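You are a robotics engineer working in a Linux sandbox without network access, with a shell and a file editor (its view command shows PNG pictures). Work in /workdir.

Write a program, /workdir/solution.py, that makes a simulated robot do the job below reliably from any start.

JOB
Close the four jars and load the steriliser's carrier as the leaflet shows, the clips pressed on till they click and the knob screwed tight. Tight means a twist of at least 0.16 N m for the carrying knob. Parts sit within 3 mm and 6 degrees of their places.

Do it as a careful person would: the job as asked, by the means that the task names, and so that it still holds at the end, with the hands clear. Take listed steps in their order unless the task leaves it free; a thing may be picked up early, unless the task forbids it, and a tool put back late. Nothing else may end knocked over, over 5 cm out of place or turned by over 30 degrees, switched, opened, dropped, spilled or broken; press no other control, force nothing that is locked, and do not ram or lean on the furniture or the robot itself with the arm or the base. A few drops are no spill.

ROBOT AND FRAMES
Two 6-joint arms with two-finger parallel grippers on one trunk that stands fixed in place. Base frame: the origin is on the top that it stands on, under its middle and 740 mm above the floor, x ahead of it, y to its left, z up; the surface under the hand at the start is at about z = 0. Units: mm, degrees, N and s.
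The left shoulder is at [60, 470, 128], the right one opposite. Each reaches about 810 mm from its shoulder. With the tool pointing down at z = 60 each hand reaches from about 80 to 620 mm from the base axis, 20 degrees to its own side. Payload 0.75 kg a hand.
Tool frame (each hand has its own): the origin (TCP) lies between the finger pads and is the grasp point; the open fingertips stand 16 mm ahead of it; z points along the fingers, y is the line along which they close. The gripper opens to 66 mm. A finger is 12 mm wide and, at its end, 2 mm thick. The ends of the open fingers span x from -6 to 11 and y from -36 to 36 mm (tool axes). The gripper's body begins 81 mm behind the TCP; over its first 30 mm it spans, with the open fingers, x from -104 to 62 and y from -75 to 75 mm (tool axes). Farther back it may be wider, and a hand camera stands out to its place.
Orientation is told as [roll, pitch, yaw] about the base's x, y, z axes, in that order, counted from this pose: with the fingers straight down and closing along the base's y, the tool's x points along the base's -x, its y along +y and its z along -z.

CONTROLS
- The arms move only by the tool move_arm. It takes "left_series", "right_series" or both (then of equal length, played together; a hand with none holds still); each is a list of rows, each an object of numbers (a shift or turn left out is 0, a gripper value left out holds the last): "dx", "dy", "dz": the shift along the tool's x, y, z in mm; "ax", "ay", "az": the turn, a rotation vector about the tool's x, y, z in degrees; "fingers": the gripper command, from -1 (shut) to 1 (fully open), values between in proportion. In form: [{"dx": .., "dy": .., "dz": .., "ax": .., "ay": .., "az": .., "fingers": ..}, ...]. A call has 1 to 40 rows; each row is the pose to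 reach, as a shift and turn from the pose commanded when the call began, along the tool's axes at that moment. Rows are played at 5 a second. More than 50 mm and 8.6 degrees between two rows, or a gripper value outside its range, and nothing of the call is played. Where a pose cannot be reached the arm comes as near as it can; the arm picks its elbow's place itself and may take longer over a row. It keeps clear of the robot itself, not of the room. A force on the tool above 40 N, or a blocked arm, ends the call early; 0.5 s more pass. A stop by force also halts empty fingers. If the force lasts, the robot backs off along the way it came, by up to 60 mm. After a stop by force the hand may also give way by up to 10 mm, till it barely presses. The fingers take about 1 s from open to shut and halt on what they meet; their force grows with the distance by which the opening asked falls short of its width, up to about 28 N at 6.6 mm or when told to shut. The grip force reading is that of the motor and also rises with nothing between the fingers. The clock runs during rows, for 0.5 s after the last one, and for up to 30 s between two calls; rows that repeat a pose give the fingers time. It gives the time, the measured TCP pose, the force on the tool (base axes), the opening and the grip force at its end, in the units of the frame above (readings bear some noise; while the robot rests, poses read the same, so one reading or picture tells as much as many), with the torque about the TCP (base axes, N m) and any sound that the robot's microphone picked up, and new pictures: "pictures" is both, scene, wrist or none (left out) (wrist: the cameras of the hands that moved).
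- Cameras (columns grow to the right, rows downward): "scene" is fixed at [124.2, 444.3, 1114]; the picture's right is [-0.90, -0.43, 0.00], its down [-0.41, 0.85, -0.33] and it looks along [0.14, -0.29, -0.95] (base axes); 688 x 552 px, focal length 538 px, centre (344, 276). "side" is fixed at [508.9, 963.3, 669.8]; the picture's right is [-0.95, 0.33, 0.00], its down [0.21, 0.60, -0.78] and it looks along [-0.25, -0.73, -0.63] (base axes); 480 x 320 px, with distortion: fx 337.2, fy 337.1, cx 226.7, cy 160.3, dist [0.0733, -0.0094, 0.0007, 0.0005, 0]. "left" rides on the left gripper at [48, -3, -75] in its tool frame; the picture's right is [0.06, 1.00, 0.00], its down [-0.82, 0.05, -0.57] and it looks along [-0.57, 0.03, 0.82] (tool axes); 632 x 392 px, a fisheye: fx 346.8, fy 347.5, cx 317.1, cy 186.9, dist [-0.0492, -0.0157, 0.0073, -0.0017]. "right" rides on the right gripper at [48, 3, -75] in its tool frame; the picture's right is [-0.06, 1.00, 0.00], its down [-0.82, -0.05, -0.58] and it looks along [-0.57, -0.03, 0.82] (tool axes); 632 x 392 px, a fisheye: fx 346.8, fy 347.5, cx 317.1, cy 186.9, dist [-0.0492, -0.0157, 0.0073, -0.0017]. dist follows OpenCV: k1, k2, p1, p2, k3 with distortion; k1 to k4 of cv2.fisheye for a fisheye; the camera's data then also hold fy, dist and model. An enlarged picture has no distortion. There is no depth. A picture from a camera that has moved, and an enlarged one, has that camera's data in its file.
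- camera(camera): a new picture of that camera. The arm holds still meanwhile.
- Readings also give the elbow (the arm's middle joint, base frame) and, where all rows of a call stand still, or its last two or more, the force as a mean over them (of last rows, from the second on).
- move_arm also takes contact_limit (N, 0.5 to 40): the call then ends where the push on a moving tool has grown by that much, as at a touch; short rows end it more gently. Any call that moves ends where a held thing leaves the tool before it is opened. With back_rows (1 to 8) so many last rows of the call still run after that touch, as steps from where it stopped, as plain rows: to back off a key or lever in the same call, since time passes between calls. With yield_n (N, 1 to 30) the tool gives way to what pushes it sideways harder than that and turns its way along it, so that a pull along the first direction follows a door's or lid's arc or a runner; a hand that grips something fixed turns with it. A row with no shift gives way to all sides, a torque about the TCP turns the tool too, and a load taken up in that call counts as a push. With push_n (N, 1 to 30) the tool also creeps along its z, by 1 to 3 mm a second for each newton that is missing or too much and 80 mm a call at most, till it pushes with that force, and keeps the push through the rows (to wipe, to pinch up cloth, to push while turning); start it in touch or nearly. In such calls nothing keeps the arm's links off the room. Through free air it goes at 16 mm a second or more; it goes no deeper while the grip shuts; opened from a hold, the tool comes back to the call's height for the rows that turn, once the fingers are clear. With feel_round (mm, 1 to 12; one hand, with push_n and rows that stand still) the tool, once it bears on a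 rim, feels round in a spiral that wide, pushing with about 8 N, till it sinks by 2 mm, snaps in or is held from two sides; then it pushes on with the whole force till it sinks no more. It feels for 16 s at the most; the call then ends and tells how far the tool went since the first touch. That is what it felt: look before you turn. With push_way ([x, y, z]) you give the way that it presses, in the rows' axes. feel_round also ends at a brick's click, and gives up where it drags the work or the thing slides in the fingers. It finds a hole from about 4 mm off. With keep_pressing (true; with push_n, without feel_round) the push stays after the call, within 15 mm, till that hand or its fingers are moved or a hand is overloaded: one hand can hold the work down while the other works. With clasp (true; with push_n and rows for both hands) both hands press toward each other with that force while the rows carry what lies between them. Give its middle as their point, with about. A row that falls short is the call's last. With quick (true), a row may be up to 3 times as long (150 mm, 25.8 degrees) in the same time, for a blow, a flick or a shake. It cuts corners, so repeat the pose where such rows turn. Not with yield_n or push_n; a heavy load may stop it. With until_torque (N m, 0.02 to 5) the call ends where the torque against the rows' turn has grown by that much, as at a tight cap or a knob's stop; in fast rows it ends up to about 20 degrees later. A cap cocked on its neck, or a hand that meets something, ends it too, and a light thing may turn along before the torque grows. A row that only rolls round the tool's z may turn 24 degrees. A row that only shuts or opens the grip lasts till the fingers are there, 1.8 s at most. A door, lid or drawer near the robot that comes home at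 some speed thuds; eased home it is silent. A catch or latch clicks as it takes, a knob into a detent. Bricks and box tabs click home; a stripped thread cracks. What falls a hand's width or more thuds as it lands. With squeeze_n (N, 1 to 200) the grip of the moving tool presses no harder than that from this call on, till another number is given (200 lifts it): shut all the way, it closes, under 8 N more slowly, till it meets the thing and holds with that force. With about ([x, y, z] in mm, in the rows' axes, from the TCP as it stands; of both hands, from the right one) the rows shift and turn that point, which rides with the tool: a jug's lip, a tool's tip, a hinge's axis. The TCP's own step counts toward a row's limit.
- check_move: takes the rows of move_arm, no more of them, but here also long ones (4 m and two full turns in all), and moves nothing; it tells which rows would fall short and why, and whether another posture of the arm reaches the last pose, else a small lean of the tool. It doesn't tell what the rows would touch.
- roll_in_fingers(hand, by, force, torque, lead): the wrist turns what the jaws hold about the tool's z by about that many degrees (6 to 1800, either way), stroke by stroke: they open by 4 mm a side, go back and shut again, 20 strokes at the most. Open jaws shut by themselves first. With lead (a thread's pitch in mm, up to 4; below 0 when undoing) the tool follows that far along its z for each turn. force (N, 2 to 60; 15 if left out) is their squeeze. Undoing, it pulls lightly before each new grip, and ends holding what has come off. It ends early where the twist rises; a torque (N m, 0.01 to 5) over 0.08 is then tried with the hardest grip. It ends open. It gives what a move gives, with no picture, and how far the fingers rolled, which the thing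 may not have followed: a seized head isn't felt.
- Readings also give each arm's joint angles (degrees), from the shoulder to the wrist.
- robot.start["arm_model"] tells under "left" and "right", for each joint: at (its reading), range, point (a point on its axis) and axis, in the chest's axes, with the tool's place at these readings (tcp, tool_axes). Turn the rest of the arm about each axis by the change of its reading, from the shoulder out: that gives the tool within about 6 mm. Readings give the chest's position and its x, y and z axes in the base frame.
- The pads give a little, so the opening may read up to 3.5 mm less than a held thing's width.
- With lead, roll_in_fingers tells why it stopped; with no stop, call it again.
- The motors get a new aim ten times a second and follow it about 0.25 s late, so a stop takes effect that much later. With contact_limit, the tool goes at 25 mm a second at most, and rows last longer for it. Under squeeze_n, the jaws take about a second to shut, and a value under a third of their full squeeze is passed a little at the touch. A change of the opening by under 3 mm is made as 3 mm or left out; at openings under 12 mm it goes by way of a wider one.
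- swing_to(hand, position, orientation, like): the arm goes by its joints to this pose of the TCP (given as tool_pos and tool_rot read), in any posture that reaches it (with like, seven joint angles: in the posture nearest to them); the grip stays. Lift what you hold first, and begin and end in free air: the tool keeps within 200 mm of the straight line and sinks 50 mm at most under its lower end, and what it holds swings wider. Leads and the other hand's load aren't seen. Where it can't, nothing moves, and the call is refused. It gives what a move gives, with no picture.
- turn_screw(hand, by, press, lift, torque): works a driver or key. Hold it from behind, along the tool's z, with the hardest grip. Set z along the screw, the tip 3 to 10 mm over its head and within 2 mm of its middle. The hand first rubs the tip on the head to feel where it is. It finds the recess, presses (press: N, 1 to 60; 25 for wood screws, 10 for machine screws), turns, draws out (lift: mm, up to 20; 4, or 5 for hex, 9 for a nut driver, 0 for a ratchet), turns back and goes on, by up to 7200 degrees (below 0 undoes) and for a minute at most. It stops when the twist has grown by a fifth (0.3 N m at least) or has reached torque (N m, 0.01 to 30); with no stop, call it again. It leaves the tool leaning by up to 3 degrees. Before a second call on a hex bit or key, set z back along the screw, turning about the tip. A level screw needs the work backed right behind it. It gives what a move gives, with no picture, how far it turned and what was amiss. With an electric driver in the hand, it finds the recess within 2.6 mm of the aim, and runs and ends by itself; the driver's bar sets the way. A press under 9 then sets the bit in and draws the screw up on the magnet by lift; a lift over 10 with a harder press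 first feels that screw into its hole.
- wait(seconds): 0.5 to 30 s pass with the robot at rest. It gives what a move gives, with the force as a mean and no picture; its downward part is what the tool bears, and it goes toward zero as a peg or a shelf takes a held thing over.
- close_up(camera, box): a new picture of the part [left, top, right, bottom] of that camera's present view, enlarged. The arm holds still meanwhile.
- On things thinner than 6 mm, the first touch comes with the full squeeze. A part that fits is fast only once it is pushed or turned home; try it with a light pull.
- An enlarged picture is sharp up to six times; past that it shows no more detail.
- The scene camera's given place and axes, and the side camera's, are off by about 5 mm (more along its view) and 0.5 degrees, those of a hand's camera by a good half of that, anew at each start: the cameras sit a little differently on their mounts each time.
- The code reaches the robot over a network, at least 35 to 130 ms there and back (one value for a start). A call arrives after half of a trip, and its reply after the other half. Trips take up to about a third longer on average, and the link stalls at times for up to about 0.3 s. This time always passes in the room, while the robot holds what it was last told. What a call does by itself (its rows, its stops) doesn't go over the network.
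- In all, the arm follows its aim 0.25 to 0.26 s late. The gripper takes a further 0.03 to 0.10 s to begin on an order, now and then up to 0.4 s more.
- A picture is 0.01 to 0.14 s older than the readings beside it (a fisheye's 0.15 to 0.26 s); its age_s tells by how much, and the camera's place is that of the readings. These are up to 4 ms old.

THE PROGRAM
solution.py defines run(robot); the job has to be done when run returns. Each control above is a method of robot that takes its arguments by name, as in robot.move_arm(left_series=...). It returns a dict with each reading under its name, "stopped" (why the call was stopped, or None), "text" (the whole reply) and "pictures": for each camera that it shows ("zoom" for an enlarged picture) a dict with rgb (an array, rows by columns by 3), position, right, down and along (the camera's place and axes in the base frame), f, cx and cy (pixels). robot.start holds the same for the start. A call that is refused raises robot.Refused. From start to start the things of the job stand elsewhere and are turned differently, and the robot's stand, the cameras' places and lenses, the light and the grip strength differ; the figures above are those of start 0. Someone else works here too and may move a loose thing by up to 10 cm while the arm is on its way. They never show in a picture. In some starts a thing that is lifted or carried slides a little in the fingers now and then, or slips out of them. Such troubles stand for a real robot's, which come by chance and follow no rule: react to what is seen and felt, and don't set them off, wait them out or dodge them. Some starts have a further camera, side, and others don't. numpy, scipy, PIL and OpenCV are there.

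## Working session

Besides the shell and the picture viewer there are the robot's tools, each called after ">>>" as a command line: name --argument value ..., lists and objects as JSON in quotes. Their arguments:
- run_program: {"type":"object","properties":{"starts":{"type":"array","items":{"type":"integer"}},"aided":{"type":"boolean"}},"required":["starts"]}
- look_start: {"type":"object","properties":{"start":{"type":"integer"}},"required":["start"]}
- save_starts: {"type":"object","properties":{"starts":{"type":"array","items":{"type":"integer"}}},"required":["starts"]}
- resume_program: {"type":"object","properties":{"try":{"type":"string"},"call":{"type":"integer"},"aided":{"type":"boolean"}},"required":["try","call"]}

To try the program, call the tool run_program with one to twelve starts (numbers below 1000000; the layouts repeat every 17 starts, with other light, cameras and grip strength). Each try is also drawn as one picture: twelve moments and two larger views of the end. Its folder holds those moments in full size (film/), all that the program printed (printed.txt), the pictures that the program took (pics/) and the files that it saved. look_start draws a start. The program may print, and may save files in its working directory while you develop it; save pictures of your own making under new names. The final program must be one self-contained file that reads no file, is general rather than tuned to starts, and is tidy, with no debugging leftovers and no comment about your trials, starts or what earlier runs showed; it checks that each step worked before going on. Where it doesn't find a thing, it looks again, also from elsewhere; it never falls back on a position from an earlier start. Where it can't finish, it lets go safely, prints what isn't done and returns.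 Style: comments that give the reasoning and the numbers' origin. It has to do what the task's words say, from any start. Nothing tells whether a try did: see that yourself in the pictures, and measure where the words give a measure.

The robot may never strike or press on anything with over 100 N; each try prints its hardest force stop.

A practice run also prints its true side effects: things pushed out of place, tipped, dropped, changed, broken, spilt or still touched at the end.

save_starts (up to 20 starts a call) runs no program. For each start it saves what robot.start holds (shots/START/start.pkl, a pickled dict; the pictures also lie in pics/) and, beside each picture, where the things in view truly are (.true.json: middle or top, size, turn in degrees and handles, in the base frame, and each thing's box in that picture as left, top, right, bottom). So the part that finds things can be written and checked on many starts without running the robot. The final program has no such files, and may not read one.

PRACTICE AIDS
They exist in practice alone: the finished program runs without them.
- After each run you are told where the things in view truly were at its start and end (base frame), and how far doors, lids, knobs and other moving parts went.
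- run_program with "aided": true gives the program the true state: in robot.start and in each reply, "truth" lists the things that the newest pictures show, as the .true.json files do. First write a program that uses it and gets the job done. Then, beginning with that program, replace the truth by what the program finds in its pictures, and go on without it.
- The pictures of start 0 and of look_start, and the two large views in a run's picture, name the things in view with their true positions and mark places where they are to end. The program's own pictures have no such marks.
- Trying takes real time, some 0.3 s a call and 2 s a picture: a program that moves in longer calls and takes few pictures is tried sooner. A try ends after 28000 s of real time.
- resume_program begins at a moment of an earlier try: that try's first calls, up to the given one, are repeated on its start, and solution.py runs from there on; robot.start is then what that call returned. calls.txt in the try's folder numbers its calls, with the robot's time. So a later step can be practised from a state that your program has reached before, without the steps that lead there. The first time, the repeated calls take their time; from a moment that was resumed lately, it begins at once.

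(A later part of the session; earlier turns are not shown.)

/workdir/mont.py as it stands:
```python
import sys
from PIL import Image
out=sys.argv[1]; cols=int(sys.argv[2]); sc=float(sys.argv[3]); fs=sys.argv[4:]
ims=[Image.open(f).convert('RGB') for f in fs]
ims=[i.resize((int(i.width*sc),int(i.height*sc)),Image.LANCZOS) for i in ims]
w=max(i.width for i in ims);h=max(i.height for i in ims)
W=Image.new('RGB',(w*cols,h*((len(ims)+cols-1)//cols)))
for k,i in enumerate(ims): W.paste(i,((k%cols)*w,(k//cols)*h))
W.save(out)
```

```bash
cd /workdir; for r in 232 235; do grep -nE "." runs/037_start$r/out.txt | sed -n '/TIGHT/,$p' | cut -c1-210 | head -28; done; grep -h "measure carrier" runs/037*/out.txt runs/036*/out.txt | awk -F'[][]' '$2>1000' | cut -c1-140 | head -60
```

```text
774:[1336] TIGHT True 7 [387.56 -42.69 136.37] t 2292.1
775:[1339] measure knob moved [-0.19  0.2  -0.66 -0.01 -0.01 -0.08] score 0.91 seen 1.00
776:[1339] TIGHT [387.37 -42.5  135.71]
777:[1339] plan [('right', 2, 25, [476.0, -43.0])] 1.88
778:[1343] measure thermometer moved [-0.32 -0.43  0.82 -0.26  0.05  0.93] score 0.92 seen 1.00
779:[1346]   settle [-0.11 -0.21 -0.19]
780:[1348] measure thermometer moved [-0.53 -0.24 -0.39 -0.18  0.21 -0.  ] score 0.92 seen 0.78
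781:[1349]   in 8 [-2.51 -0.08 -2.12]
782:[1350]   in 0 [2.04 0.6  1.68]
783:[1352]   settle [-0.19 -0.17 -0.3 ]
784:[1353] gripped 15.6 33.5 skew 0
785:[1354]   lift [ 0.29 -0.44 -1.51]
786:[1356] in hand thermometer [ 0.59  0.06 -0.32 -0.03  0.17  0.3 ] score 0.97 0.60 seen 0.46 open 15.6 slide [-1.   -0.06 -2.22 -0.05 -0.06  0.18] 
787:[1359] measure carrier moved [-0.31 -0.22 -0.01 -0.01  0.01  0.11] score 0.71 seen 0.01
788:[1361] measure carrier moved [-0.63 -0.04 -0.    0.    0.    0.  ] score 0.82 seen 0.01
789:[1361] TROUBLE the carrier is not where it was ['  File "solution.py", line 2035, in look_at', '           ~~~~~~~~~~~~^^^^^^^^^^^^^^^^^^^^^^^^^^^^^', '    raise Lost(thing)']
790:[1372] carrier now [-0.42  0.    0.    0.    0.    0.2 ] 0.660618521788148
791:[1378] measure carrier moved [0. 0. 0. 0. 0. 0.] score 0.00 seen 0.00
792:[1380] measure carrier moved [ 2.94  2.48  0.01  0.01 -0.01 -0.13] score 0.53 seen 0.01
793:[1380] TROUBLE the carrier is not where it was ['  File "solution.py", line 2035, in look_at', '           ~~~~~~~~~~~~^^^^^^^^^^^^^^^^^^^^^^^^^^^^^', '    raise Lost(thing)']
794:[1390] carrier now [-0.  0.  0.  0.  0.  0.] 0.6600185291689548
795:[1396] measure carrier moved [-0.25 -0.2  -0.01 -0.01  0.01  0.1 ] score 0.99 seen 0.00
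796:[1398] measure carrier moved [-0.36 -0.27 -0.   -0.    0.    0.01] score 0.87 seen 0.01
797:[1398] TROUBLE the carrier is not where it was ['  File "solution.py", line 2035, in look_at', '           ~~~~~~~~~~~~^^^^^^^^^^^^^^^^^^^^^^^^^^^^^', '    raise Lost(thing)']
798:[1408] carrier now [-0. -0.  0.  0.  0. -0.] 0.6605694540730414
799:[1414] measure carrier moved [-0.07 -0.06 -0.   -0.    0.    0.03] score 0.67 seen 0.00
800:[1416] measure carrier moved [-0.14  0.04 -0.    0.    0.   -0.  ] score 0.88 seen 0.01
801:[1416] TROUBLE the carrier is not where it was ['  File "solution.py", line 2035, in look_at', '           ~~~~~~~~~~~~^^^^^^^^^^^^^^^^^^^^^^^^^^^^^', '    raise Lost(thing)']
635:[1082] TIGHT True 7 [326.08   5.71 136.37] t 1665.1
636:[1085] measure knob moved [-0.24 -0.03 -0.81 -0.09  0.04  0.05] score 0.91 seen 1.00
637:[1085] TIGHT [325.83   5.69 135.56]
638:[1085] plan [('right', 2, 25, [414.0, 1.0])] 1.83
639:[1089] measure thermometer moved [-0.43 -0.45  0.3  -0.25  0.25  0.64] score 0.91 seen 1.00
640:[1092]   settle [0.13 1.02 0.64]
641:[1094] measure thermometer moved [-1.15 -0.49  0.06 -0.1   0.45  0.91] score 0.90 seen 0.74
642:[1095]   in 8 [-0.35 -0.43 -0.06]
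643:[1096]   in 0 [ 0.95 -0.99  0.86]
644:[1098]   settle [0.07 0.41 0.27]
645:[1099] gripped 15.5 33.3 skew 0
646:[1100]   lift [ 0.22 -0.53 -0.08]
647:[1102] in hand thermometer [ 1.26 -0.05 -0.82 -0.04  0.52 -0.24] score 0.95 0.96 seen 0.40 open 15.5 slide [ 0.02 -0.01 -0.74  0.21  0.4  -0.67] 
648:[1105] measure carrier moved [-0.25  0.2   0.01  0.01  0.01 -0.09] score 0.98 seen 0.02
649:[1107] measure carrier moved [-0.16  0.19  0.    0.   -0.    0.1 ] score 0.99 seen 0.02
650:[1107] TROUBLE the carrier is not where it was ['  File "solution.py", line 2035, in look_at', '           ~~~~~~~~~~~~^^^^^^^^^^^^^^^^^^^^^^^^^^^^^', '    raise Lost(thing)']
651:[1117] carrier now [-0.55  0.08  0.    0.    0.    0.24] 0.6736188643252746
652:[1123] measure carrier moved [ 0.37  0.24  0.01  0.01 -0.01 -0.12] score 0.99 seen 0.01
653:[1125] measure carrier moved [ 0.23  0.21  0.    0.   -0.   -0.06] score 0.99 seen 0.02
654:[1125] TROUBLE the carrier is not where it was ['  File "solution.py", line 2035, in look_at', '           ~~~~~~~~~~~~^^^^^^^^^^^^^^^^^^^^^^^^^^^^^', '    raise Lost(thing)']
655:[1134] carrier now [-0.  0.  0.  0.  0.  0.] 0.6740237488559646
656:[1140] measure carrier moved [ 0.35 -0.12 -0.   -0.01 -0.01  0.05] score 0.98 seen 0.01
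657:[1142] measure carrier moved [ 0.63  0.1   0.    0.   -0.   -0.01] score 0.99 seen 0.02
658:[1142] TROUBLE the carrier is not where it was ['  File "solution.py", line 2035, in look_at', '           ~~~~~~~~~~~~^^^^^^^^^^^^^^^^^^^^^^^^^^^^^', '    raise Lost(thing)']
659:[1151] carrier now [0. 0. 0. 0. 0. 0.] 0.672418709845063
660:[1157] measure carrier moved [ 0.24  0.06  0.    0.   -0.01 -0.04] score 0.99 seen 0.01
661:[1159] measure carrier moved [ 0.34  0.09  0.    0.   -0.   -0.01] score 0.98 seen 0.02
662:[1159] TROUBLE the carrier is not where it was ['  File "solution.py", line 2035, in look_at', '           ~~~~~~~~~~~~^^^^^^^^^^^^^^^^^^^^^^^^^^^^^', '    raise Lost(thing)']
[1147] measure carrier moved [-0.45 -0.07  0.03 -0.04 -0.01 -0.04] score 0.92 seen 0.14
[1018] measure carrier moved [-0.08 -0.35  0.05 -0.01 -0.02  0.05] score 0.78 seen 0.31
[1152] measure carrier moved [-0.12  0.12  0.06 -0.05 -0.01 -0.16] score 0.84 seen 0.16
[1022] measure carrier moved [-0.57 -0.09 -0.15 -0.05 -0.02  0.03] score 0.80 seen 0.37
[1179] measure carrier moved [-0.73  0.2   0.01 -0.   -0.01  0.36] score 0.95 seen 0.14
[1009] measure carrier moved [0.27 0.31 0.13 0.1  0.04 0.03] score 0.78 seen 0.30
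[1148] measure carrier moved [-0.31  0.07  0.04 -0.   -0.03 -0.16] score 0.89 seen 0.20
[1151] measure carrier moved [-0.09  0.02  0.07  0.01 -0.01  0.07] score 0.88 seen 0.17
[1006] measure carrier moved [ 0.16  0.11  0.06 -0.08 -0.07  0.02] score 0.80 seen 0.33
[1134] measure carrier moved [-0.16  0.22  0.1   0.04 -0.04 -0.18] score 0.90 seen 0.20
[1224] measure carrier moved [-0.29 -0.21  0.22 -0.08  0.07  0.03] score 0.80 seen 0.33
[1359] measure carrier moved [-0.31 -0.22 -0.01 -0.01  0.01  0.11] score 0.71 seen 0.01
[1361] measure carrier moved [-0.63 -0.04 -0.    0.    0.    0.  ] score 0.82 seen 0.01
[1378] measure carrier moved [0. 0. 0. 0. 0. 0.] score 0.00 seen 0.00
[1380] measure carrier moved [ 2.94  2.48  0.01  0.01 -0.01 -0.13] score 0.53 seen 0.01
[1396] measure carrier moved [-0.25 -0.2  -0.01 -0.01  0.01  0.1 ] score 0.99 seen 0.00
[1398] measure carrier moved [-0.36 -0.27 -0.   -0.    0.    0.01] score 0.87 seen 0.01
[1414] measure carrier moved [-0.07 -0.06 -0.   -0.    0.    0.03] score 0.67 seen 0.00
[1416] measure carrier moved [-0.14  0.04 -0.    0.    0.   -0.  ] score 0.88 seen 0.01
[1432] measure carrier moved [-0.24 -0.13 -0.   -0.    0.01  0.06] score 0.60 seen 0.01
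[1434] measure carrier moved [-0.51  0.03 -0.    0.    0.   -0.  ] score 0.83 seen 0.01
[1450] measure carrier moved [0. 0. 0. 0. 0. 0.] score 0.00 seen 0.00
[1452] measure carrier moved [ 2.7   2.35  0.01  0.01 -0.01 -0.13] score 0.59 seen 0.01
[1468] measure carrier moved [-0.2  -0.15 -0.   -0.    0.01  0.08] score 1.00 seen 0.00
[1470] measure carrier moved [ 3.38  1.5   0.01  0.   -0.01 -0.08] score 0.57 seen 0.01
[1066] measure carrier moved [-0.12 -0.24  0.02  0.03  0.02 -0.04] score 0.79 seen 0.23
[1198] measure carrier moved [-0.18  0.17  0.12  0.02 -0.03  0.  ] score 0.87 seen 0.18
[1105] measure carrier moved [-0.25  0.2   0.01  0.01  0.01 -0.09] score 0.98 seen 0.02
[1107] measure carrier moved [-0.16  0.19  0.    0.   -0.    0.1 ] score 0.99 seen 0.02
[1123] measure carrier moved [ 0.37  0.24  0.01  0.01 -0.01 -0.12] score 0.99 seen 0.01
[1125] measure carrier moved [ 0.23  0.21  0.    0.   -0.   -0.06] score 0.99 seen 0.02
[1140] measure carrier moved [ 0.35 -0.12 -0.   -0.01 -0.01  0.05] score 0.98 seen 0.01
[1142] measure carrier moved [ 0.63  0.1   0.    0.   -0.   -0.01] score 0.99 seen 0.02
[1157] measure carrier moved [ 0.24  0.06  0.    0.   -0.01 -0.04] score 0.99 seen 0.01
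[1159] measure carrier moved [ 0.34  0.09  0.    0.   -0.   -0.01] score 0.98 seen 0.02
[1174] measure carrier moved [ 0.17 -0.06 -0.   -0.   -0.01  0.03] score 0.99 seen 0.01
[1176] measure carrier moved [ 0.26 -0.09  0.    0.   -0.    0.  ] score 0.99 seen 0.02
[1191] measure carrier moved [ 0.25  0.01 -0.   -0.   -0.01 -0.01] score 0.98 seen 0.01
[1193] measure carrier moved [ 0.35 -0.07  0.    0.   -0.    0.  ] score 0.98 seen 0.02
[1208] measure carrier moved [ 0.33  0.32  0.01  0.01 -0.01 -0.17] score 0.99 seen 0.01
[1210] measure carrier moved [ 0.26  0.26  0.    0.   -0.   -0.01] score 0.99 seen 0.02
[1225] measure carrier moved [ 0.6   0.13  0.    0.   -0.02 -0.08] score 0.99 seen 0.01
[1227] measure carrier moved [ 0.64 -0.05  0.    0.   -0.   -0.04] score 0.98 seen 0.02
[1242] measure carrier moved [-0.13 -0.16 -0.   -0.    0.    0.08] score 0.99 seen 0.01
[1244] measure carrier moved [-0.01 -0.05  0.    0.   -0.    0.  ] score 0.99 seen 0.02
[1259] measure carrier moved [ 0.03 -0.01 -0.   -0.   -0.    0.01] score 0.98 seen 0.01
[1261] measure carrier moved [ 0.29 -0.1   0.    0.   -0.    0.  ] score 0.99 seen 0.02
[1138] measure carrier moved [-2.04 -0.31  0.01 -0.01 -0.03  1.2 ] score 0.90 seen 0.18
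[1034] measure carrier moved [-0.39 -0.15  0.06 -0.    0.03 -0.06] score 0.86 seen 0.33
[1174] measure carrier moved [-0.02 -0.13  0.01  0.    0.02  0.13] score 0.96 seen 0.14
[1008] measure carrier moved [ 0.16  0.01 -0.08  0.04 -0.03 -0.02] score 0.75 seen 0.35
[1150] measure carrier moved [ 0.15  0.03  0.09  0.06 -0.01  0.01] score 0.91 seen 0.19
```

```bash
cd /workdir && python3 mont.py /tmp/a.png 3 0.7 runs/037_start232/v1356* runs/037_start232/v1359* runs/037_start232/v1378* runs/037_start235/v1105* runs/037_start221/v1147* runs/037_start234/v1198*
```

```text
(no output)
```

View /tmp/a.png

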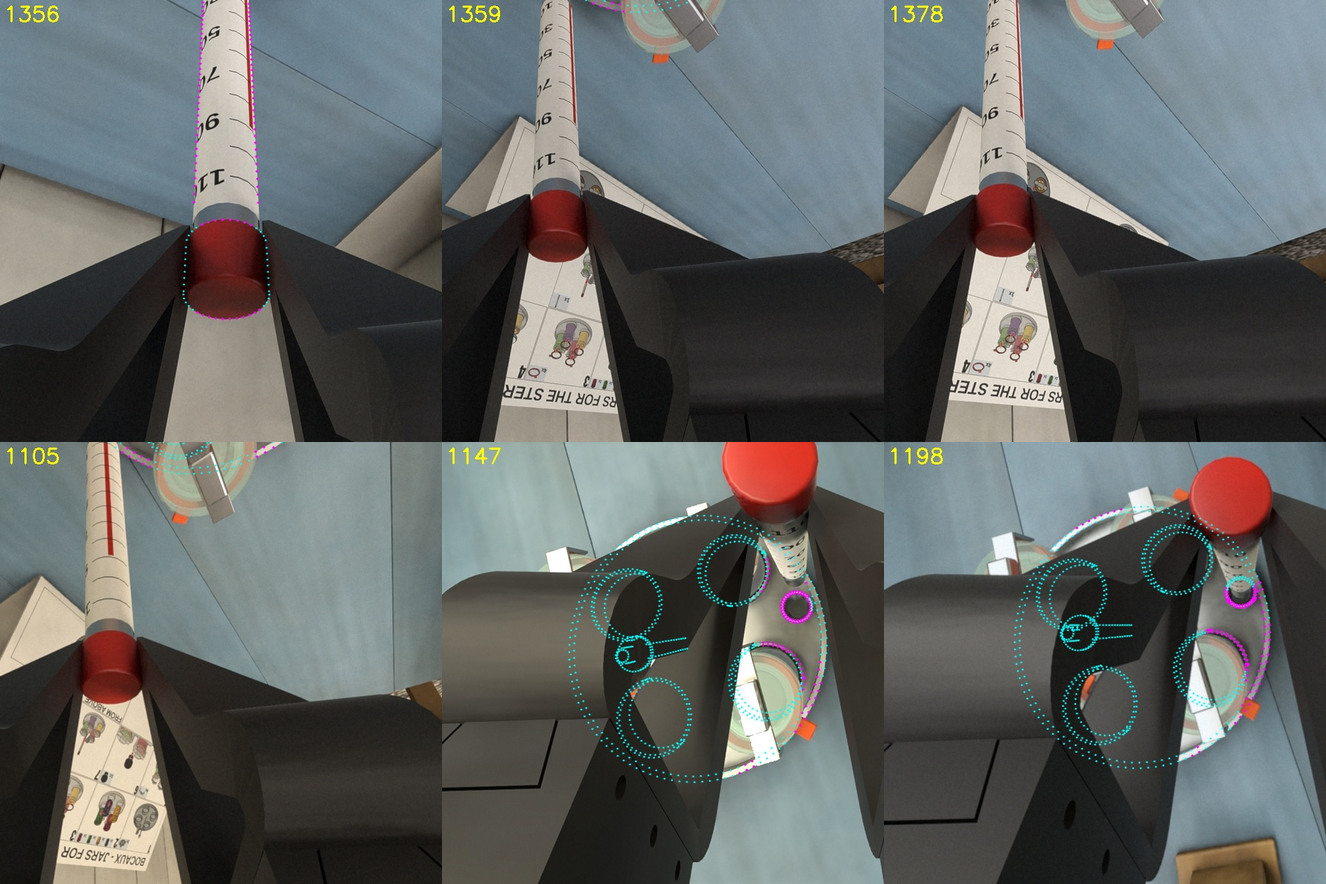

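```bash
cd /workdir && grep -E "TROUBLE|BRING|plan|EXAMINE|found clip|CLIP|LET GO clip" runs/037_start223/out.txt | cut -c1-200 | head -50; echo; for r in runs/037*; do echo $r; grep -E -B3 "TROUBLE" $r/out.txt | grep -v "carrier" | cut -c1-230 | sed 's/\[. *File.*line/ @/' | head -40; done | head -230 | grep -v "^--" | sed -n 30,140p
```

```text
[23]   found clip ['[ 169. -150.    7.] 0.36/0.82', '[ 381. -313.    7.] 0.34/0.82', '[ 666. -139.    7.] 0.42/0.79', '[585. -33.   7.] 0.38/0.76']
[126] BRING OUT clip [584.94 -33.04   6.99] 0.34994959729543507 inf
[126] plan [('left', 4, 45, [110.0, 120.0]), ('left', 11, 30, [439.0, 9.0])] 4.27
[132] TROUBLE the clip is not where it was ['  File "solution.py", line 2035, in look_at', '           ~~~~~~~~~~~~^^^^^^^^^^^^^^^^^^^^^^^^^^^^^', '    raise Lost(thing)']
[141]   found clip ['[ 667. -138.    7.] 0.51/0.65', '[674. -21.   7.] 0.41/0.64', '[673.  70.   7.] 0.20/0.33']
[148] EXAMINE clip [673.62 -21.32   7.  ] {0} [] score 0.54 [664.5  -14.7    5.91  51.13 -95.99 -92.39] 92.45987796973347
[148] EXAMINE clip [673.62 -21.32   7.  ] {0} [14, 30] score 0.54 [664.5  -14.7    5.91  51.13 -95.99 -92.39] 92.45987796973347
[160] EXAMINE clip [673.44  70.35   7.  ] {0, 130, 104, 78, 52, 26} [] score 0.21 [ 652.35   47.1    35.2   -56.15 -170.23   -0.03] 179.24961283149892
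[160] EXAMINE clip [673.44  70.35   7.  ] {0, 130, 104, 78, 52, 26} [14, 30] score 0.34 [ 671.51   47.73   72.02  -37.69 -149.41    6.38] 153.79406750863504
[160]   found clip ['[ 667. -138.    7.] 0.51/0.65', '[674. -21.   7.] 0.41/0.64', '[485.  -4.  17.] 0.43/0.54', '[478. -81.  17.] 0.27/0.53', '[432.  28.   7.] 0.37/0.45', '[447. -81.   7.] 0.32/0.44
[170] EXAMINE clip [484.62  -3.89  16.9 ] {0, 26} [] score 0.25 [471.95  13.87  31.69  43.69  96.28  96.42] 88.99740997235044
[170] EXAMINE clip [484.62  -3.89  16.9 ] {0, 26} [14, 30] score 0.30 [478.19   8.64   8.95 101.41 132.96  10.3 ] 165.68248846699962
[177] EXAMINE clip [584.94 -33.04   6.99] {0} [] score 0.15 [610.4  -15.19  25.44   1.89   1.05  24.18] 2.1477925515388403
[177] EXAMINE clip [584.94 -33.04   6.99] {0} [14, 30] score 0.16 [604.26  -3.18  36.31 -37.9    4.38 117.02] 31.628968289734868
[194]   found clip ['[ 666. -139.    7.] 0.42/0.80', '[ 169. -150.    7.] 0.36/0.82', '[ 381. -313.    7.] 0.34/0.82', '[673. -22.   7.] 0.37/0.78', '[684.  77.   7.] 0.22/0.44']
[202] EXAMINE clip [684.08  76.93   7.  ] {0, 130, 104, 78, 52, 26} [] score 0.23 [660.21  51.3   79.14   0.18   0.3  155.08] 0.2524243858187196
[202] EXAMINE clip [684.08  76.93   7.  ] {0, 130, 104, 78, 52, 26} [14, 30] score 0.25 [ 662.72   53.65   72.87  -37.58 -146.55    7.65] 150.91704428147602
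[202]   found clip ['[ 666. -139.    7.] 0.42/0.80', '[ 169. -150.    7.] 0.36/0.82', '[ 381. -313.    7.] 0.34/0.82', '[673. -22.   7.] 0.37/0.78', '[340.  46.  17.] 0.22/0.63', '[ 452. -129.   17.] 
[208] EXAMINE clip [339.52  45.98  16.9 ] {0, 26} [] score 0.29 [ 351.18   46.15    2.68 -175.2   -39.39    1.72] 178.82645161787454
[208] EXAMINE clip [339.52  45.98  16.9 ] {0, 26} [14, 30] score 0.33 [334.86  51.08  57.94  -9.88 -25.37  23.71] 27.030106075866495
[216]   found clip ['[ 380. -315.    7.] 0.36/0.58']
[216]   found clip ['[ 380. -315.    7.] 0.36/0.58']
[222]   found clip []
[222]   found clip []
[228]   found clip ['[ 169. -151.    7.] 0.33/0.69', '[ 381. -315.    7.] 0.35/0.64']
[228]   found clip ['[ 169. -151.    7.] 0.33/0.69', '[ 381. -315.    7.] 0.35/0.64']
[235]   found clip []
[235]   found clip []
[238]   found clip ['[ 168. -150.    7.] 0.42/0.75', '[ 380. -312.    7.] 0.28/0.75']
[238]   found clip ['[ 168. -150.    7.] 0.42/0.75', '[ 380. -312.    7.] 0.28/0.75', '[370.  51.   7.] 0.22/0.44']
[244] EXAMINE clip [369.74  50.94   7.  ] {0, 26} [] score 0.34 [ 346.91   49.77    7.47 -171.9   -46.37    0.66] 177.99896330174894
[244] EXAMINE clip [369.74  50.94   7.  ] {0, 26} [14, 30] score 0.34 [ 346.91   49.77    7.47 -171.9   -46.37    0.66] 177.99896330174894
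[251]   found clip ['[ 380. -313.    7.] 0.40/0.63']
[251]   found clip ['[ 380. -313.    7.] 0.40/0.63']
[254]   found clip ['[ 390. -316.    7.] 0.22/0.49']
[254]   found clip ['[ 390. -316.    7.] 0.22/0.49', '[ 353. -136.   17.] 0.30/0.46', '[ 408. -137.    7.] 0.30/0.37']
[260] EXAMINE clip [ 353.16 -135.66   16.9 ] {0, 26} [] score 0.26 [ 343.7  -118.88   13.     53.94  169.94    1.69] 177.98561264828228
[260] EXAMINE clip [ 353.16 -135.66   16.9 ] {0, 26} [14, 30] score 0.28 [ 346.27 -125.62   34.48  -42.47  -12.21  147.21] 32.51838852052581
[266] EXAMINE clip [ 407.93 -137.23    7.  ] {0, 26} [] score 0.24 [ 409.43 -150.08    5.02  177.67   11.96    2.27] 177.59332220163733
[266] EXAMINE clip [ 407.93 -137.23    7.  ] {0, 26} [14, 30] score 0.25 [ 410.77 -151.83   41.44  167.92   10.79  -39.08] 152.87753105591958
[269]   found clip []
[269]   found clip []
[275]   found clip []
[275]   found clip []
[278]   found clip ['[ 665. -139.    7.] 0.30/0.64']
[278]   found clip ['[ 665. -139.    7.] 0.30/0.64', '[491. -63.   7.] 0.32/0.51', '[474.  14.   7.] 0.40/0.45', '[ 457. -111.    7.] 0.30/0.46']
[288] EXAMINE clip [490.88 -63.48   7.01] {0, 26} [] score 0.23 [481.74 -96.61  29.84  81.28  48.86  48.64] 91.0154466878386
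[288] EXAMINE clip [490.88 -63.48   7.01] {0, 26} [14, 30] score 0.28 [489.13 -71.56  17.08 131.96  79.78 -28.54] 148.8437330415684
[298] EXAMINE clip [473.63  13.71   7.01] {0, 26} [] score 0.29 [ 464.87   31.25    7.32  -64.71 -167.27   -1.91] 178.6214027264198
[298] EXAMINE clip [473.63  13.71   7.01] {0, 26} [14, 30] score 0.31 [475.92  19.86   7.68  73.11 143.79  16.8 ] 158.6045558257654

[144] measure cherry jar moved [ 12.82 -14.89   1.81  -0.62   0.03  -0.19] score 0.21 seen 1.00
[146] measure cherry jar moved [ 18.94 -21.94   1.41   0.05   0.05  -0.05] score 0.19 seen 1.00
[146] TROUBLE the cherry jar is not where it was  @ 2035, in look_at', '           ~~~~~~~~~~~~^^^^^^^^^^^^^^^^^^^^^^^^^^^^^', '    raise Lost(thing)']
[638] measure lid moved [ 0.    0.11 -0.29 -0.07  0.01 -0.61] score 0.94 seen 1.00
[639] REFUSED swing_to it found no way there; nothing moved
[640]   in 8 [ 1.25  1.86 11.58]
[643] TROUBLE the left hand has met something  @ 2077, in close_in', '    ~~~~~~~~~~~~~~^^^^^^^^^^^^^^^^^^^^^^^^^^^^^^^^^^^^', '    raise Trouble(f"the {self.side} hand has met something")']
runs/037_start227
[358] in hand seal [-0.28  0.27  0.04 -0.03  0.11 -0.15] score 0.98 0.98 seen 0.62 open 8.8 slide [ 0.01 -0.37 -1.02  0.04  0.21  0.02] 
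[363] measure mirabelle jar moved [-0.82  0.25 -0.64 -0.3  -0.43 -1.2 ] score 0.65 seen 0.81
[367] in hand seal [-0.01  0.1   0.05 -0.05 -0.04  0.05] score 0.97 0.98 seen 0.62 open 8.8 slide [ 0.02 -0.32 -0.99 -0.01  0.17  0.08] 
[368] TROUBLE the right hand has met something  @ 534, in settle', '    ~~~~~~~~~~~~~~~^^^^^^^^^^^^^^^^^^^^^^^^^^^^^', '    raise Trouble(f"the {self.side} hand has met something")']
[484] in hand seal [ 0.27  0.46  0.13 -0.03  0.2   0.29] score 0.98 0.98 seen 0.63 open 8.8 slide [-0.16 -0.02 -1.27 -0.18  0.1   0.35] 
[489] measure mirabelle jar moved [ 0.31 -0.07 -0.64 -0.31 -0.37 -1.17] score 0.61 seen 0.81
[493] in hand seal [-1.2  -0.25  1.34  0.08 -2.4  -0.2 ] score 0.97 0.98 seen 0.68 open 8.8 slide [-0.06 -0.14 -0.96 -0.11 -2.3   0.15] 
[494] TROUBLE the right hand has met something  @ 534, in settle', '    ~~~~~~~~~~~~~~~^^^^^^^^^^^^^^^^^^^^^^^^^^^^^', '    raise Trouble(f"the {self.side} hand has met something")']
[785]    truth spring clip [389.0, 100.0, 99.0] -92.0 0 [82.0, 116.0]
[787] measure seal moved [ 0.09  0.04 -0.54 -0.03 -0.03  0.47] score 0.83 seen 0.59
[787] CLIP [-0.71 -3.62  0.01] -0.6816747716515721 0.4143682539737894
[787] TROUBLE the clip sits askew  @ 2368, in fill', '    ~~~~~~~~~~~~~~~^^^^^^^^^^^^^^^^^^^^^^^^', '    raise Trouble("the clip sits askew")']
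runs/037_start229
[739] measure clip moved [ 0.06  0.01  0.4   0.21 -0.2   0.17] score 0.77 seen 1.00
[740]   in 8 [0.1  0.48 0.16]
[741]   in 0 [ 0.09 -3.63  5.14]
[743] TROUBLE the left hand has met something  @ 2077, in close_in', '    ~~~~~~~~~~~~~~^^^^^^^^^^^^^^^^^^^^^^^^^^^^^^^^^^^^', '    raise Trouble(f"the {self.side} hand has met something")']
runs/037_start230
[542] plan [('right', 22, 0, [347.0, -195.0]), ('right', 4, 45, [110.0, 200.0]), ('left', 9, 15, [435.0, 11.0])] 4.85
[550] measure clip moved [14.49 12.53  2.54  0.16 -0.31 -1.1 ] score 0.16 seen 0.87
[552] measure clip moved [-29.29  18.77   2.23   0.35   0.63  16.11] score 0.19 seen 0.73
[552] TROUBLE the clip is not where it was  @ 2035, in look_at', '           ~~~~~~~~~~~~^^^^^^^^^^^^^^^^^^^^^^^^^^^^^', '    raise Lost(thing)']
[733]   lift [-0.18 -0.23 -0.71]
[735] in hand clip [-0.3   0.11  0.05  0.02  0.03 -0.19] score 0.76 0.78 seen 0.26 open 26.9 slide [-0.12 -0.26  0.4   0.02  0.14 -0.17] 
[739] in hand clip [-0.59 -0.84  7.28  0.63 15.38  0.61] score 0.64 0.73 seen 0.47 open 26.9 slide [-3.59 -0.93  6.26  0.63 15.52  0.44] WIDE !
[739] TROUBLE the clip hangs askew  @ 2133, in carry', '    ~~~~~~~~~~^^', '    raise Trouble(f"the {self.thing.kind.name} hangs askew")']
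[833]   lift [0.46 0.82 0.06]
[835] in hand clip [ 0.17 -0.08  0.32 -0.02  0.32 -0.05] score 0.75 0.81 seen 0.26 open 26.9 slide [ 0.03 -0.6  -0.73  0.01  0.46  0.1 ] 
[839] in hand clip [-1.02 -0.74  8.07  0.3  14.78  0.12] score 0.69 0.76 seen 0.47 open 26.9 slide [-3.75 -1.26  5.98  0.33 15.24  0.22] WIDE !
[839] TROUBLE the clip hangs askew  @ 2133, in carry', '    ~~~~~~~~~~^^', '    raise Trouble(f"the {self.thing.kind.name} hangs askew")']
[845] plan [('left', 5, 45, [430.0, 400.0]), ('left', 8, 0, [435.0, 105.0])] 3.28
[850] measure clip moved [ 1.56 -0.79 -0.79 -2.2   0.26 -0.42] score 0.59 seen 1.00
[850] TROUBLE the clip lies otherwise than was planned for  @ 2307, in fetch', '    ~~~~~~~~~^^^^^^^^^^^^^^^^^^^^^^^^', '    raise Trouble(f"the {thing.kind.name} lies otherwise than was planned for")']
[1076]   roll 73.8 0.17 [387.41  59.17 162.37] [6.6, -8.4, -0.5] None None
[1077]   roll 148.0 0.3 [395.18  59.01 166.94] [12.8, -14.3, 0.2] None None
[1081] SURPRISE [-1.83  0.25  0.39 -0.68 -1.47 -2.29] [-49.6   37.35  43.63   0.98  95.67   2.29]
[1082] TROUBLE the left hand has met something  @ 534, in settle', '    ~~~~~~~~~~~~~~~^^^^^^^^^^^^^^^^^^^^^^^^^^^^^', '    raise Trouble(f"the {self.side} hand has met something")']
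runs/037_start231
[180] gripped 54.7 33.2 skew 0
[181]   lift [ 0.02 -0.46 -0.29]
[183] in hand mirabelle jar [ 0.65  0.3   0.41 -0.33  1.03 -0.17] score 0.71 0.72 seen 0.74 open 54.7 slide [-0.56 -0.02 -1.08 -0.33  1.09 -0.26] 
[184] TROUBLE the left arm was stopped: stopped in row 7 (left hand): the held thing left the tool; the commanded pose is now the measured one  @ 1413, in go_by_joints', '    ~~~~~~^^^^^^^^^^^^^^^^^^^^^^^
[186] TROUBLE the mirabelle jar is not where it was  @ 2552, in recover', '    ~~~~~~~~~~~~~~~~~^^', '    raise Lost(load.thing)']
[682] measure seal moved [-1.13  0.43 -1.   -0.03  0.07 -0.38] score 0.57 seen 1.00
[685] measure mirabelle jar moved [ 2.32  1.57  0.31 -0.02  0.01  0.02] score 0.26 seen 1.00
[687] measure mirabelle jar moved [ 4.59  3.01 -0.16  0.01  0.03  0.02] score 0.18 seen 1.00
[687] TROUBLE the mirabelle jar is not where it was  @ 2035, in look_at', '           ~~~~~~~~~~~~^^^^^^^^^^^^^^^^^^^^^^^^^^^^^', '    raise Lost(thing)']
runs/037_start232
[396] gripped 4.8 33.1 skew 0
[397]   lift [ 0.17 -0.84  0.08]
[399] in hand seal [-0.26 -0.66 -1.28 -1.56  0.4   1.53] score 0.89 0.99 seen 0.45 open 3.6 slide [ 1.03 -0.71 -0.1  -1.58  0.24  1.15] 
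[401] TROUBLE the right arm was stopped: stopped in row 11 (right hand): the held thing left the tool; the commanded pose is now the measured one  @ 1413, in go_by_joints', '    ~~~~~~^^^^^^^^^^^^^^^^^^^^
[403] TROUBLE the seal is not where it was  @ 2552, in recover', '    ~~~~~~~~~~~~~~~~~^^', '    raise Lost(load.thing)']
[1021] gripped 10.8 32.8 skew 0
[1022]   lift [-0.87 -0.02  0.62]
[1024] in hand clip [ 0.39 -0.91 -0.05 -0.19 -0.06 -1.8 ] score 0.32 0.31 seen 0.77 open 10.8 slide [-0.28  3.96 -1.64 -0.29 -0.4  -2.13] 
[1024] TROUBLE the clip is not held as it should be  @ 2069, in take', '    ~~~~~~~~~~~~~~~^^^^^^^^^^', '    raise Trouble(f"the {self.thing.kind.name} is not held as it should be")']
[1356] in hand thermometer [ 0.59  0.06 -0.32 -0.03  0.17  0.3 ] score 0.97 0.60 seen 0.46 open 15.6 slide [-1.   -0.06 -2.22 -0.05 -0.06  0.18] 
[1476] TROUBLE the right arm was stopped: stopped in row 10 (right hand): the held thing left the tool; the commanded pose is now the measured one  @ 1426, in park', '    ~~~~~~^^^^^^^^^^^^^^^^^^^^^^^^^^^
[1478] TROUBLE the thermometer is not where it was  @ 2552, in recover', '    ~~~~~~~~~~~~~~~~~^^', '    raise Lost(load.thing)']
[1650] plan [('left', 3, 45, [475.0, -43.0])] 2.11
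[1658] measure thermometer moved [ 0.7   8.52  2.82 -0.17  0.02  0.3 ] score 0.35 seen 0.84
[1660] measure thermometer moved [1.02 8.61 2.55 0.12 0.02 0.33] score 0.38 seen 0.82
[1660] TROUBLE the thermometer is not where it was  @ 2035, in look_at', '           ~~~~~~~~~~~~^^^^^^^^^^^^^^^^^^^^^^^^^^^^^', '    raise Lost(thing)']
runs/037_start234
[424] measure seal moved [-0.31  0.11 -0.25  0.14  0.89  0.18] score 0.98 seen 1.00
[427]   settle [-0.6   0.64  0.68]
[429] measure seal moved [ 0.31 -1.54  0.19  0.    0.01 -0.69] score 0.06 seen 0.68
[429] TROUBLE the seal is not where it was  @ 2307, in fetch', '    ~~~~~~~~~^^^^^^^^^^^^^^^^^^^^^^^^', '    raise Lost(thing)']
[654]   lift [ 0.75 -0.12 -0.59]
[656] in hand clip [-0.61 -0.54 -0.14  0.03  0.08 -0.51] score 0.75 0.74 seen 0.25 open 26.7 slide [ 0.35  0.44 -0.03 -0.1  -0.3  -0.4 ] 
[660] in hand clip [ 2.99 -0.71  4.49 -0.21 15.68  0.17] score 0.34 0.82 seen 0.51 open 26.7 slide [ 0.41 -0.3   3.01 -0.36 15.38 -0.21] WIDE !
[660] TROUBLE the clip hangs askew  @ 2133, in carry', '    ~~~~~~~~~~^^', '    raise Trouble(f"the {self.thing.kind.name} hangs askew")']
[730] measure clip moved [ 1.55  2.35 -1.77 -0.26  0.09 -0.77] score 0.75 seen 1.00
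[730] LET GO clip [-3.43  2.95  0.95] -1.2158112954743387 0.26763678715827155
[730]    truth spring clip [650.0, -128.0, 7.0] -135.0 90 [0.0, 14.0]
[730] TROUBLE the clip sits askew  @ 2597, in advance', '    ~~~~~~~~~^^^^^^^^^^^^^^^^^^^^^', '    raise Trouble(f"the {thing.kind.name} sits askew")']
runs/037_start235
[1102] in hand thermometer [ 1.26 -0.05 -0.82 -0.04  0.52 -0.24] score 0.95 0.96 seen 0.40 open 15.5 slide [ 0.02 -0.01 -0.74  0.21  0.4  -0.67] 
```

```bash
cd /workdir && wc -l src/* && cat mk.sh && cat dev/cur.py && cat dev/sub.py && cp -r src /tmp/src_ctx13_start
```

```text
   121 src/a_geometry.py
   103 src/b_camera.py
   346 src/c_arm.py
   143 src/d_room.py
   225 src/e_edges.py
   102 src/f_shapes.py
   231 src/g_find.py
   373 src/h_bench.py
   237 src/i_plan.py
   321 src/j_hands.py
   432 src/k_job.py
  2634 total
#!/bin/bash
cd /workdir; cat src/[a-z]_*.py dev/cur.py "$@" dev/rec.py > solution.py; python3 -c "import ast;ast.parse(open('solution.py').read())"
RESUME=[]
def sub(f,a,b,n=1):
    f='/workdir/src/'+f
    s=open(f).read();assert s.count(a)>=1,(f,a);open(f,'w').write(s.replace(a,b) if n==0 else s.replace(a,b,n))
def cut(f,a,b,new):
    f='/workdir/src/'+f
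    s=open(f).read();i=s.index(a);j=s.index(b,i) if b else len(s);open(f,'w').write(s[:i]+new+s[j:])
```

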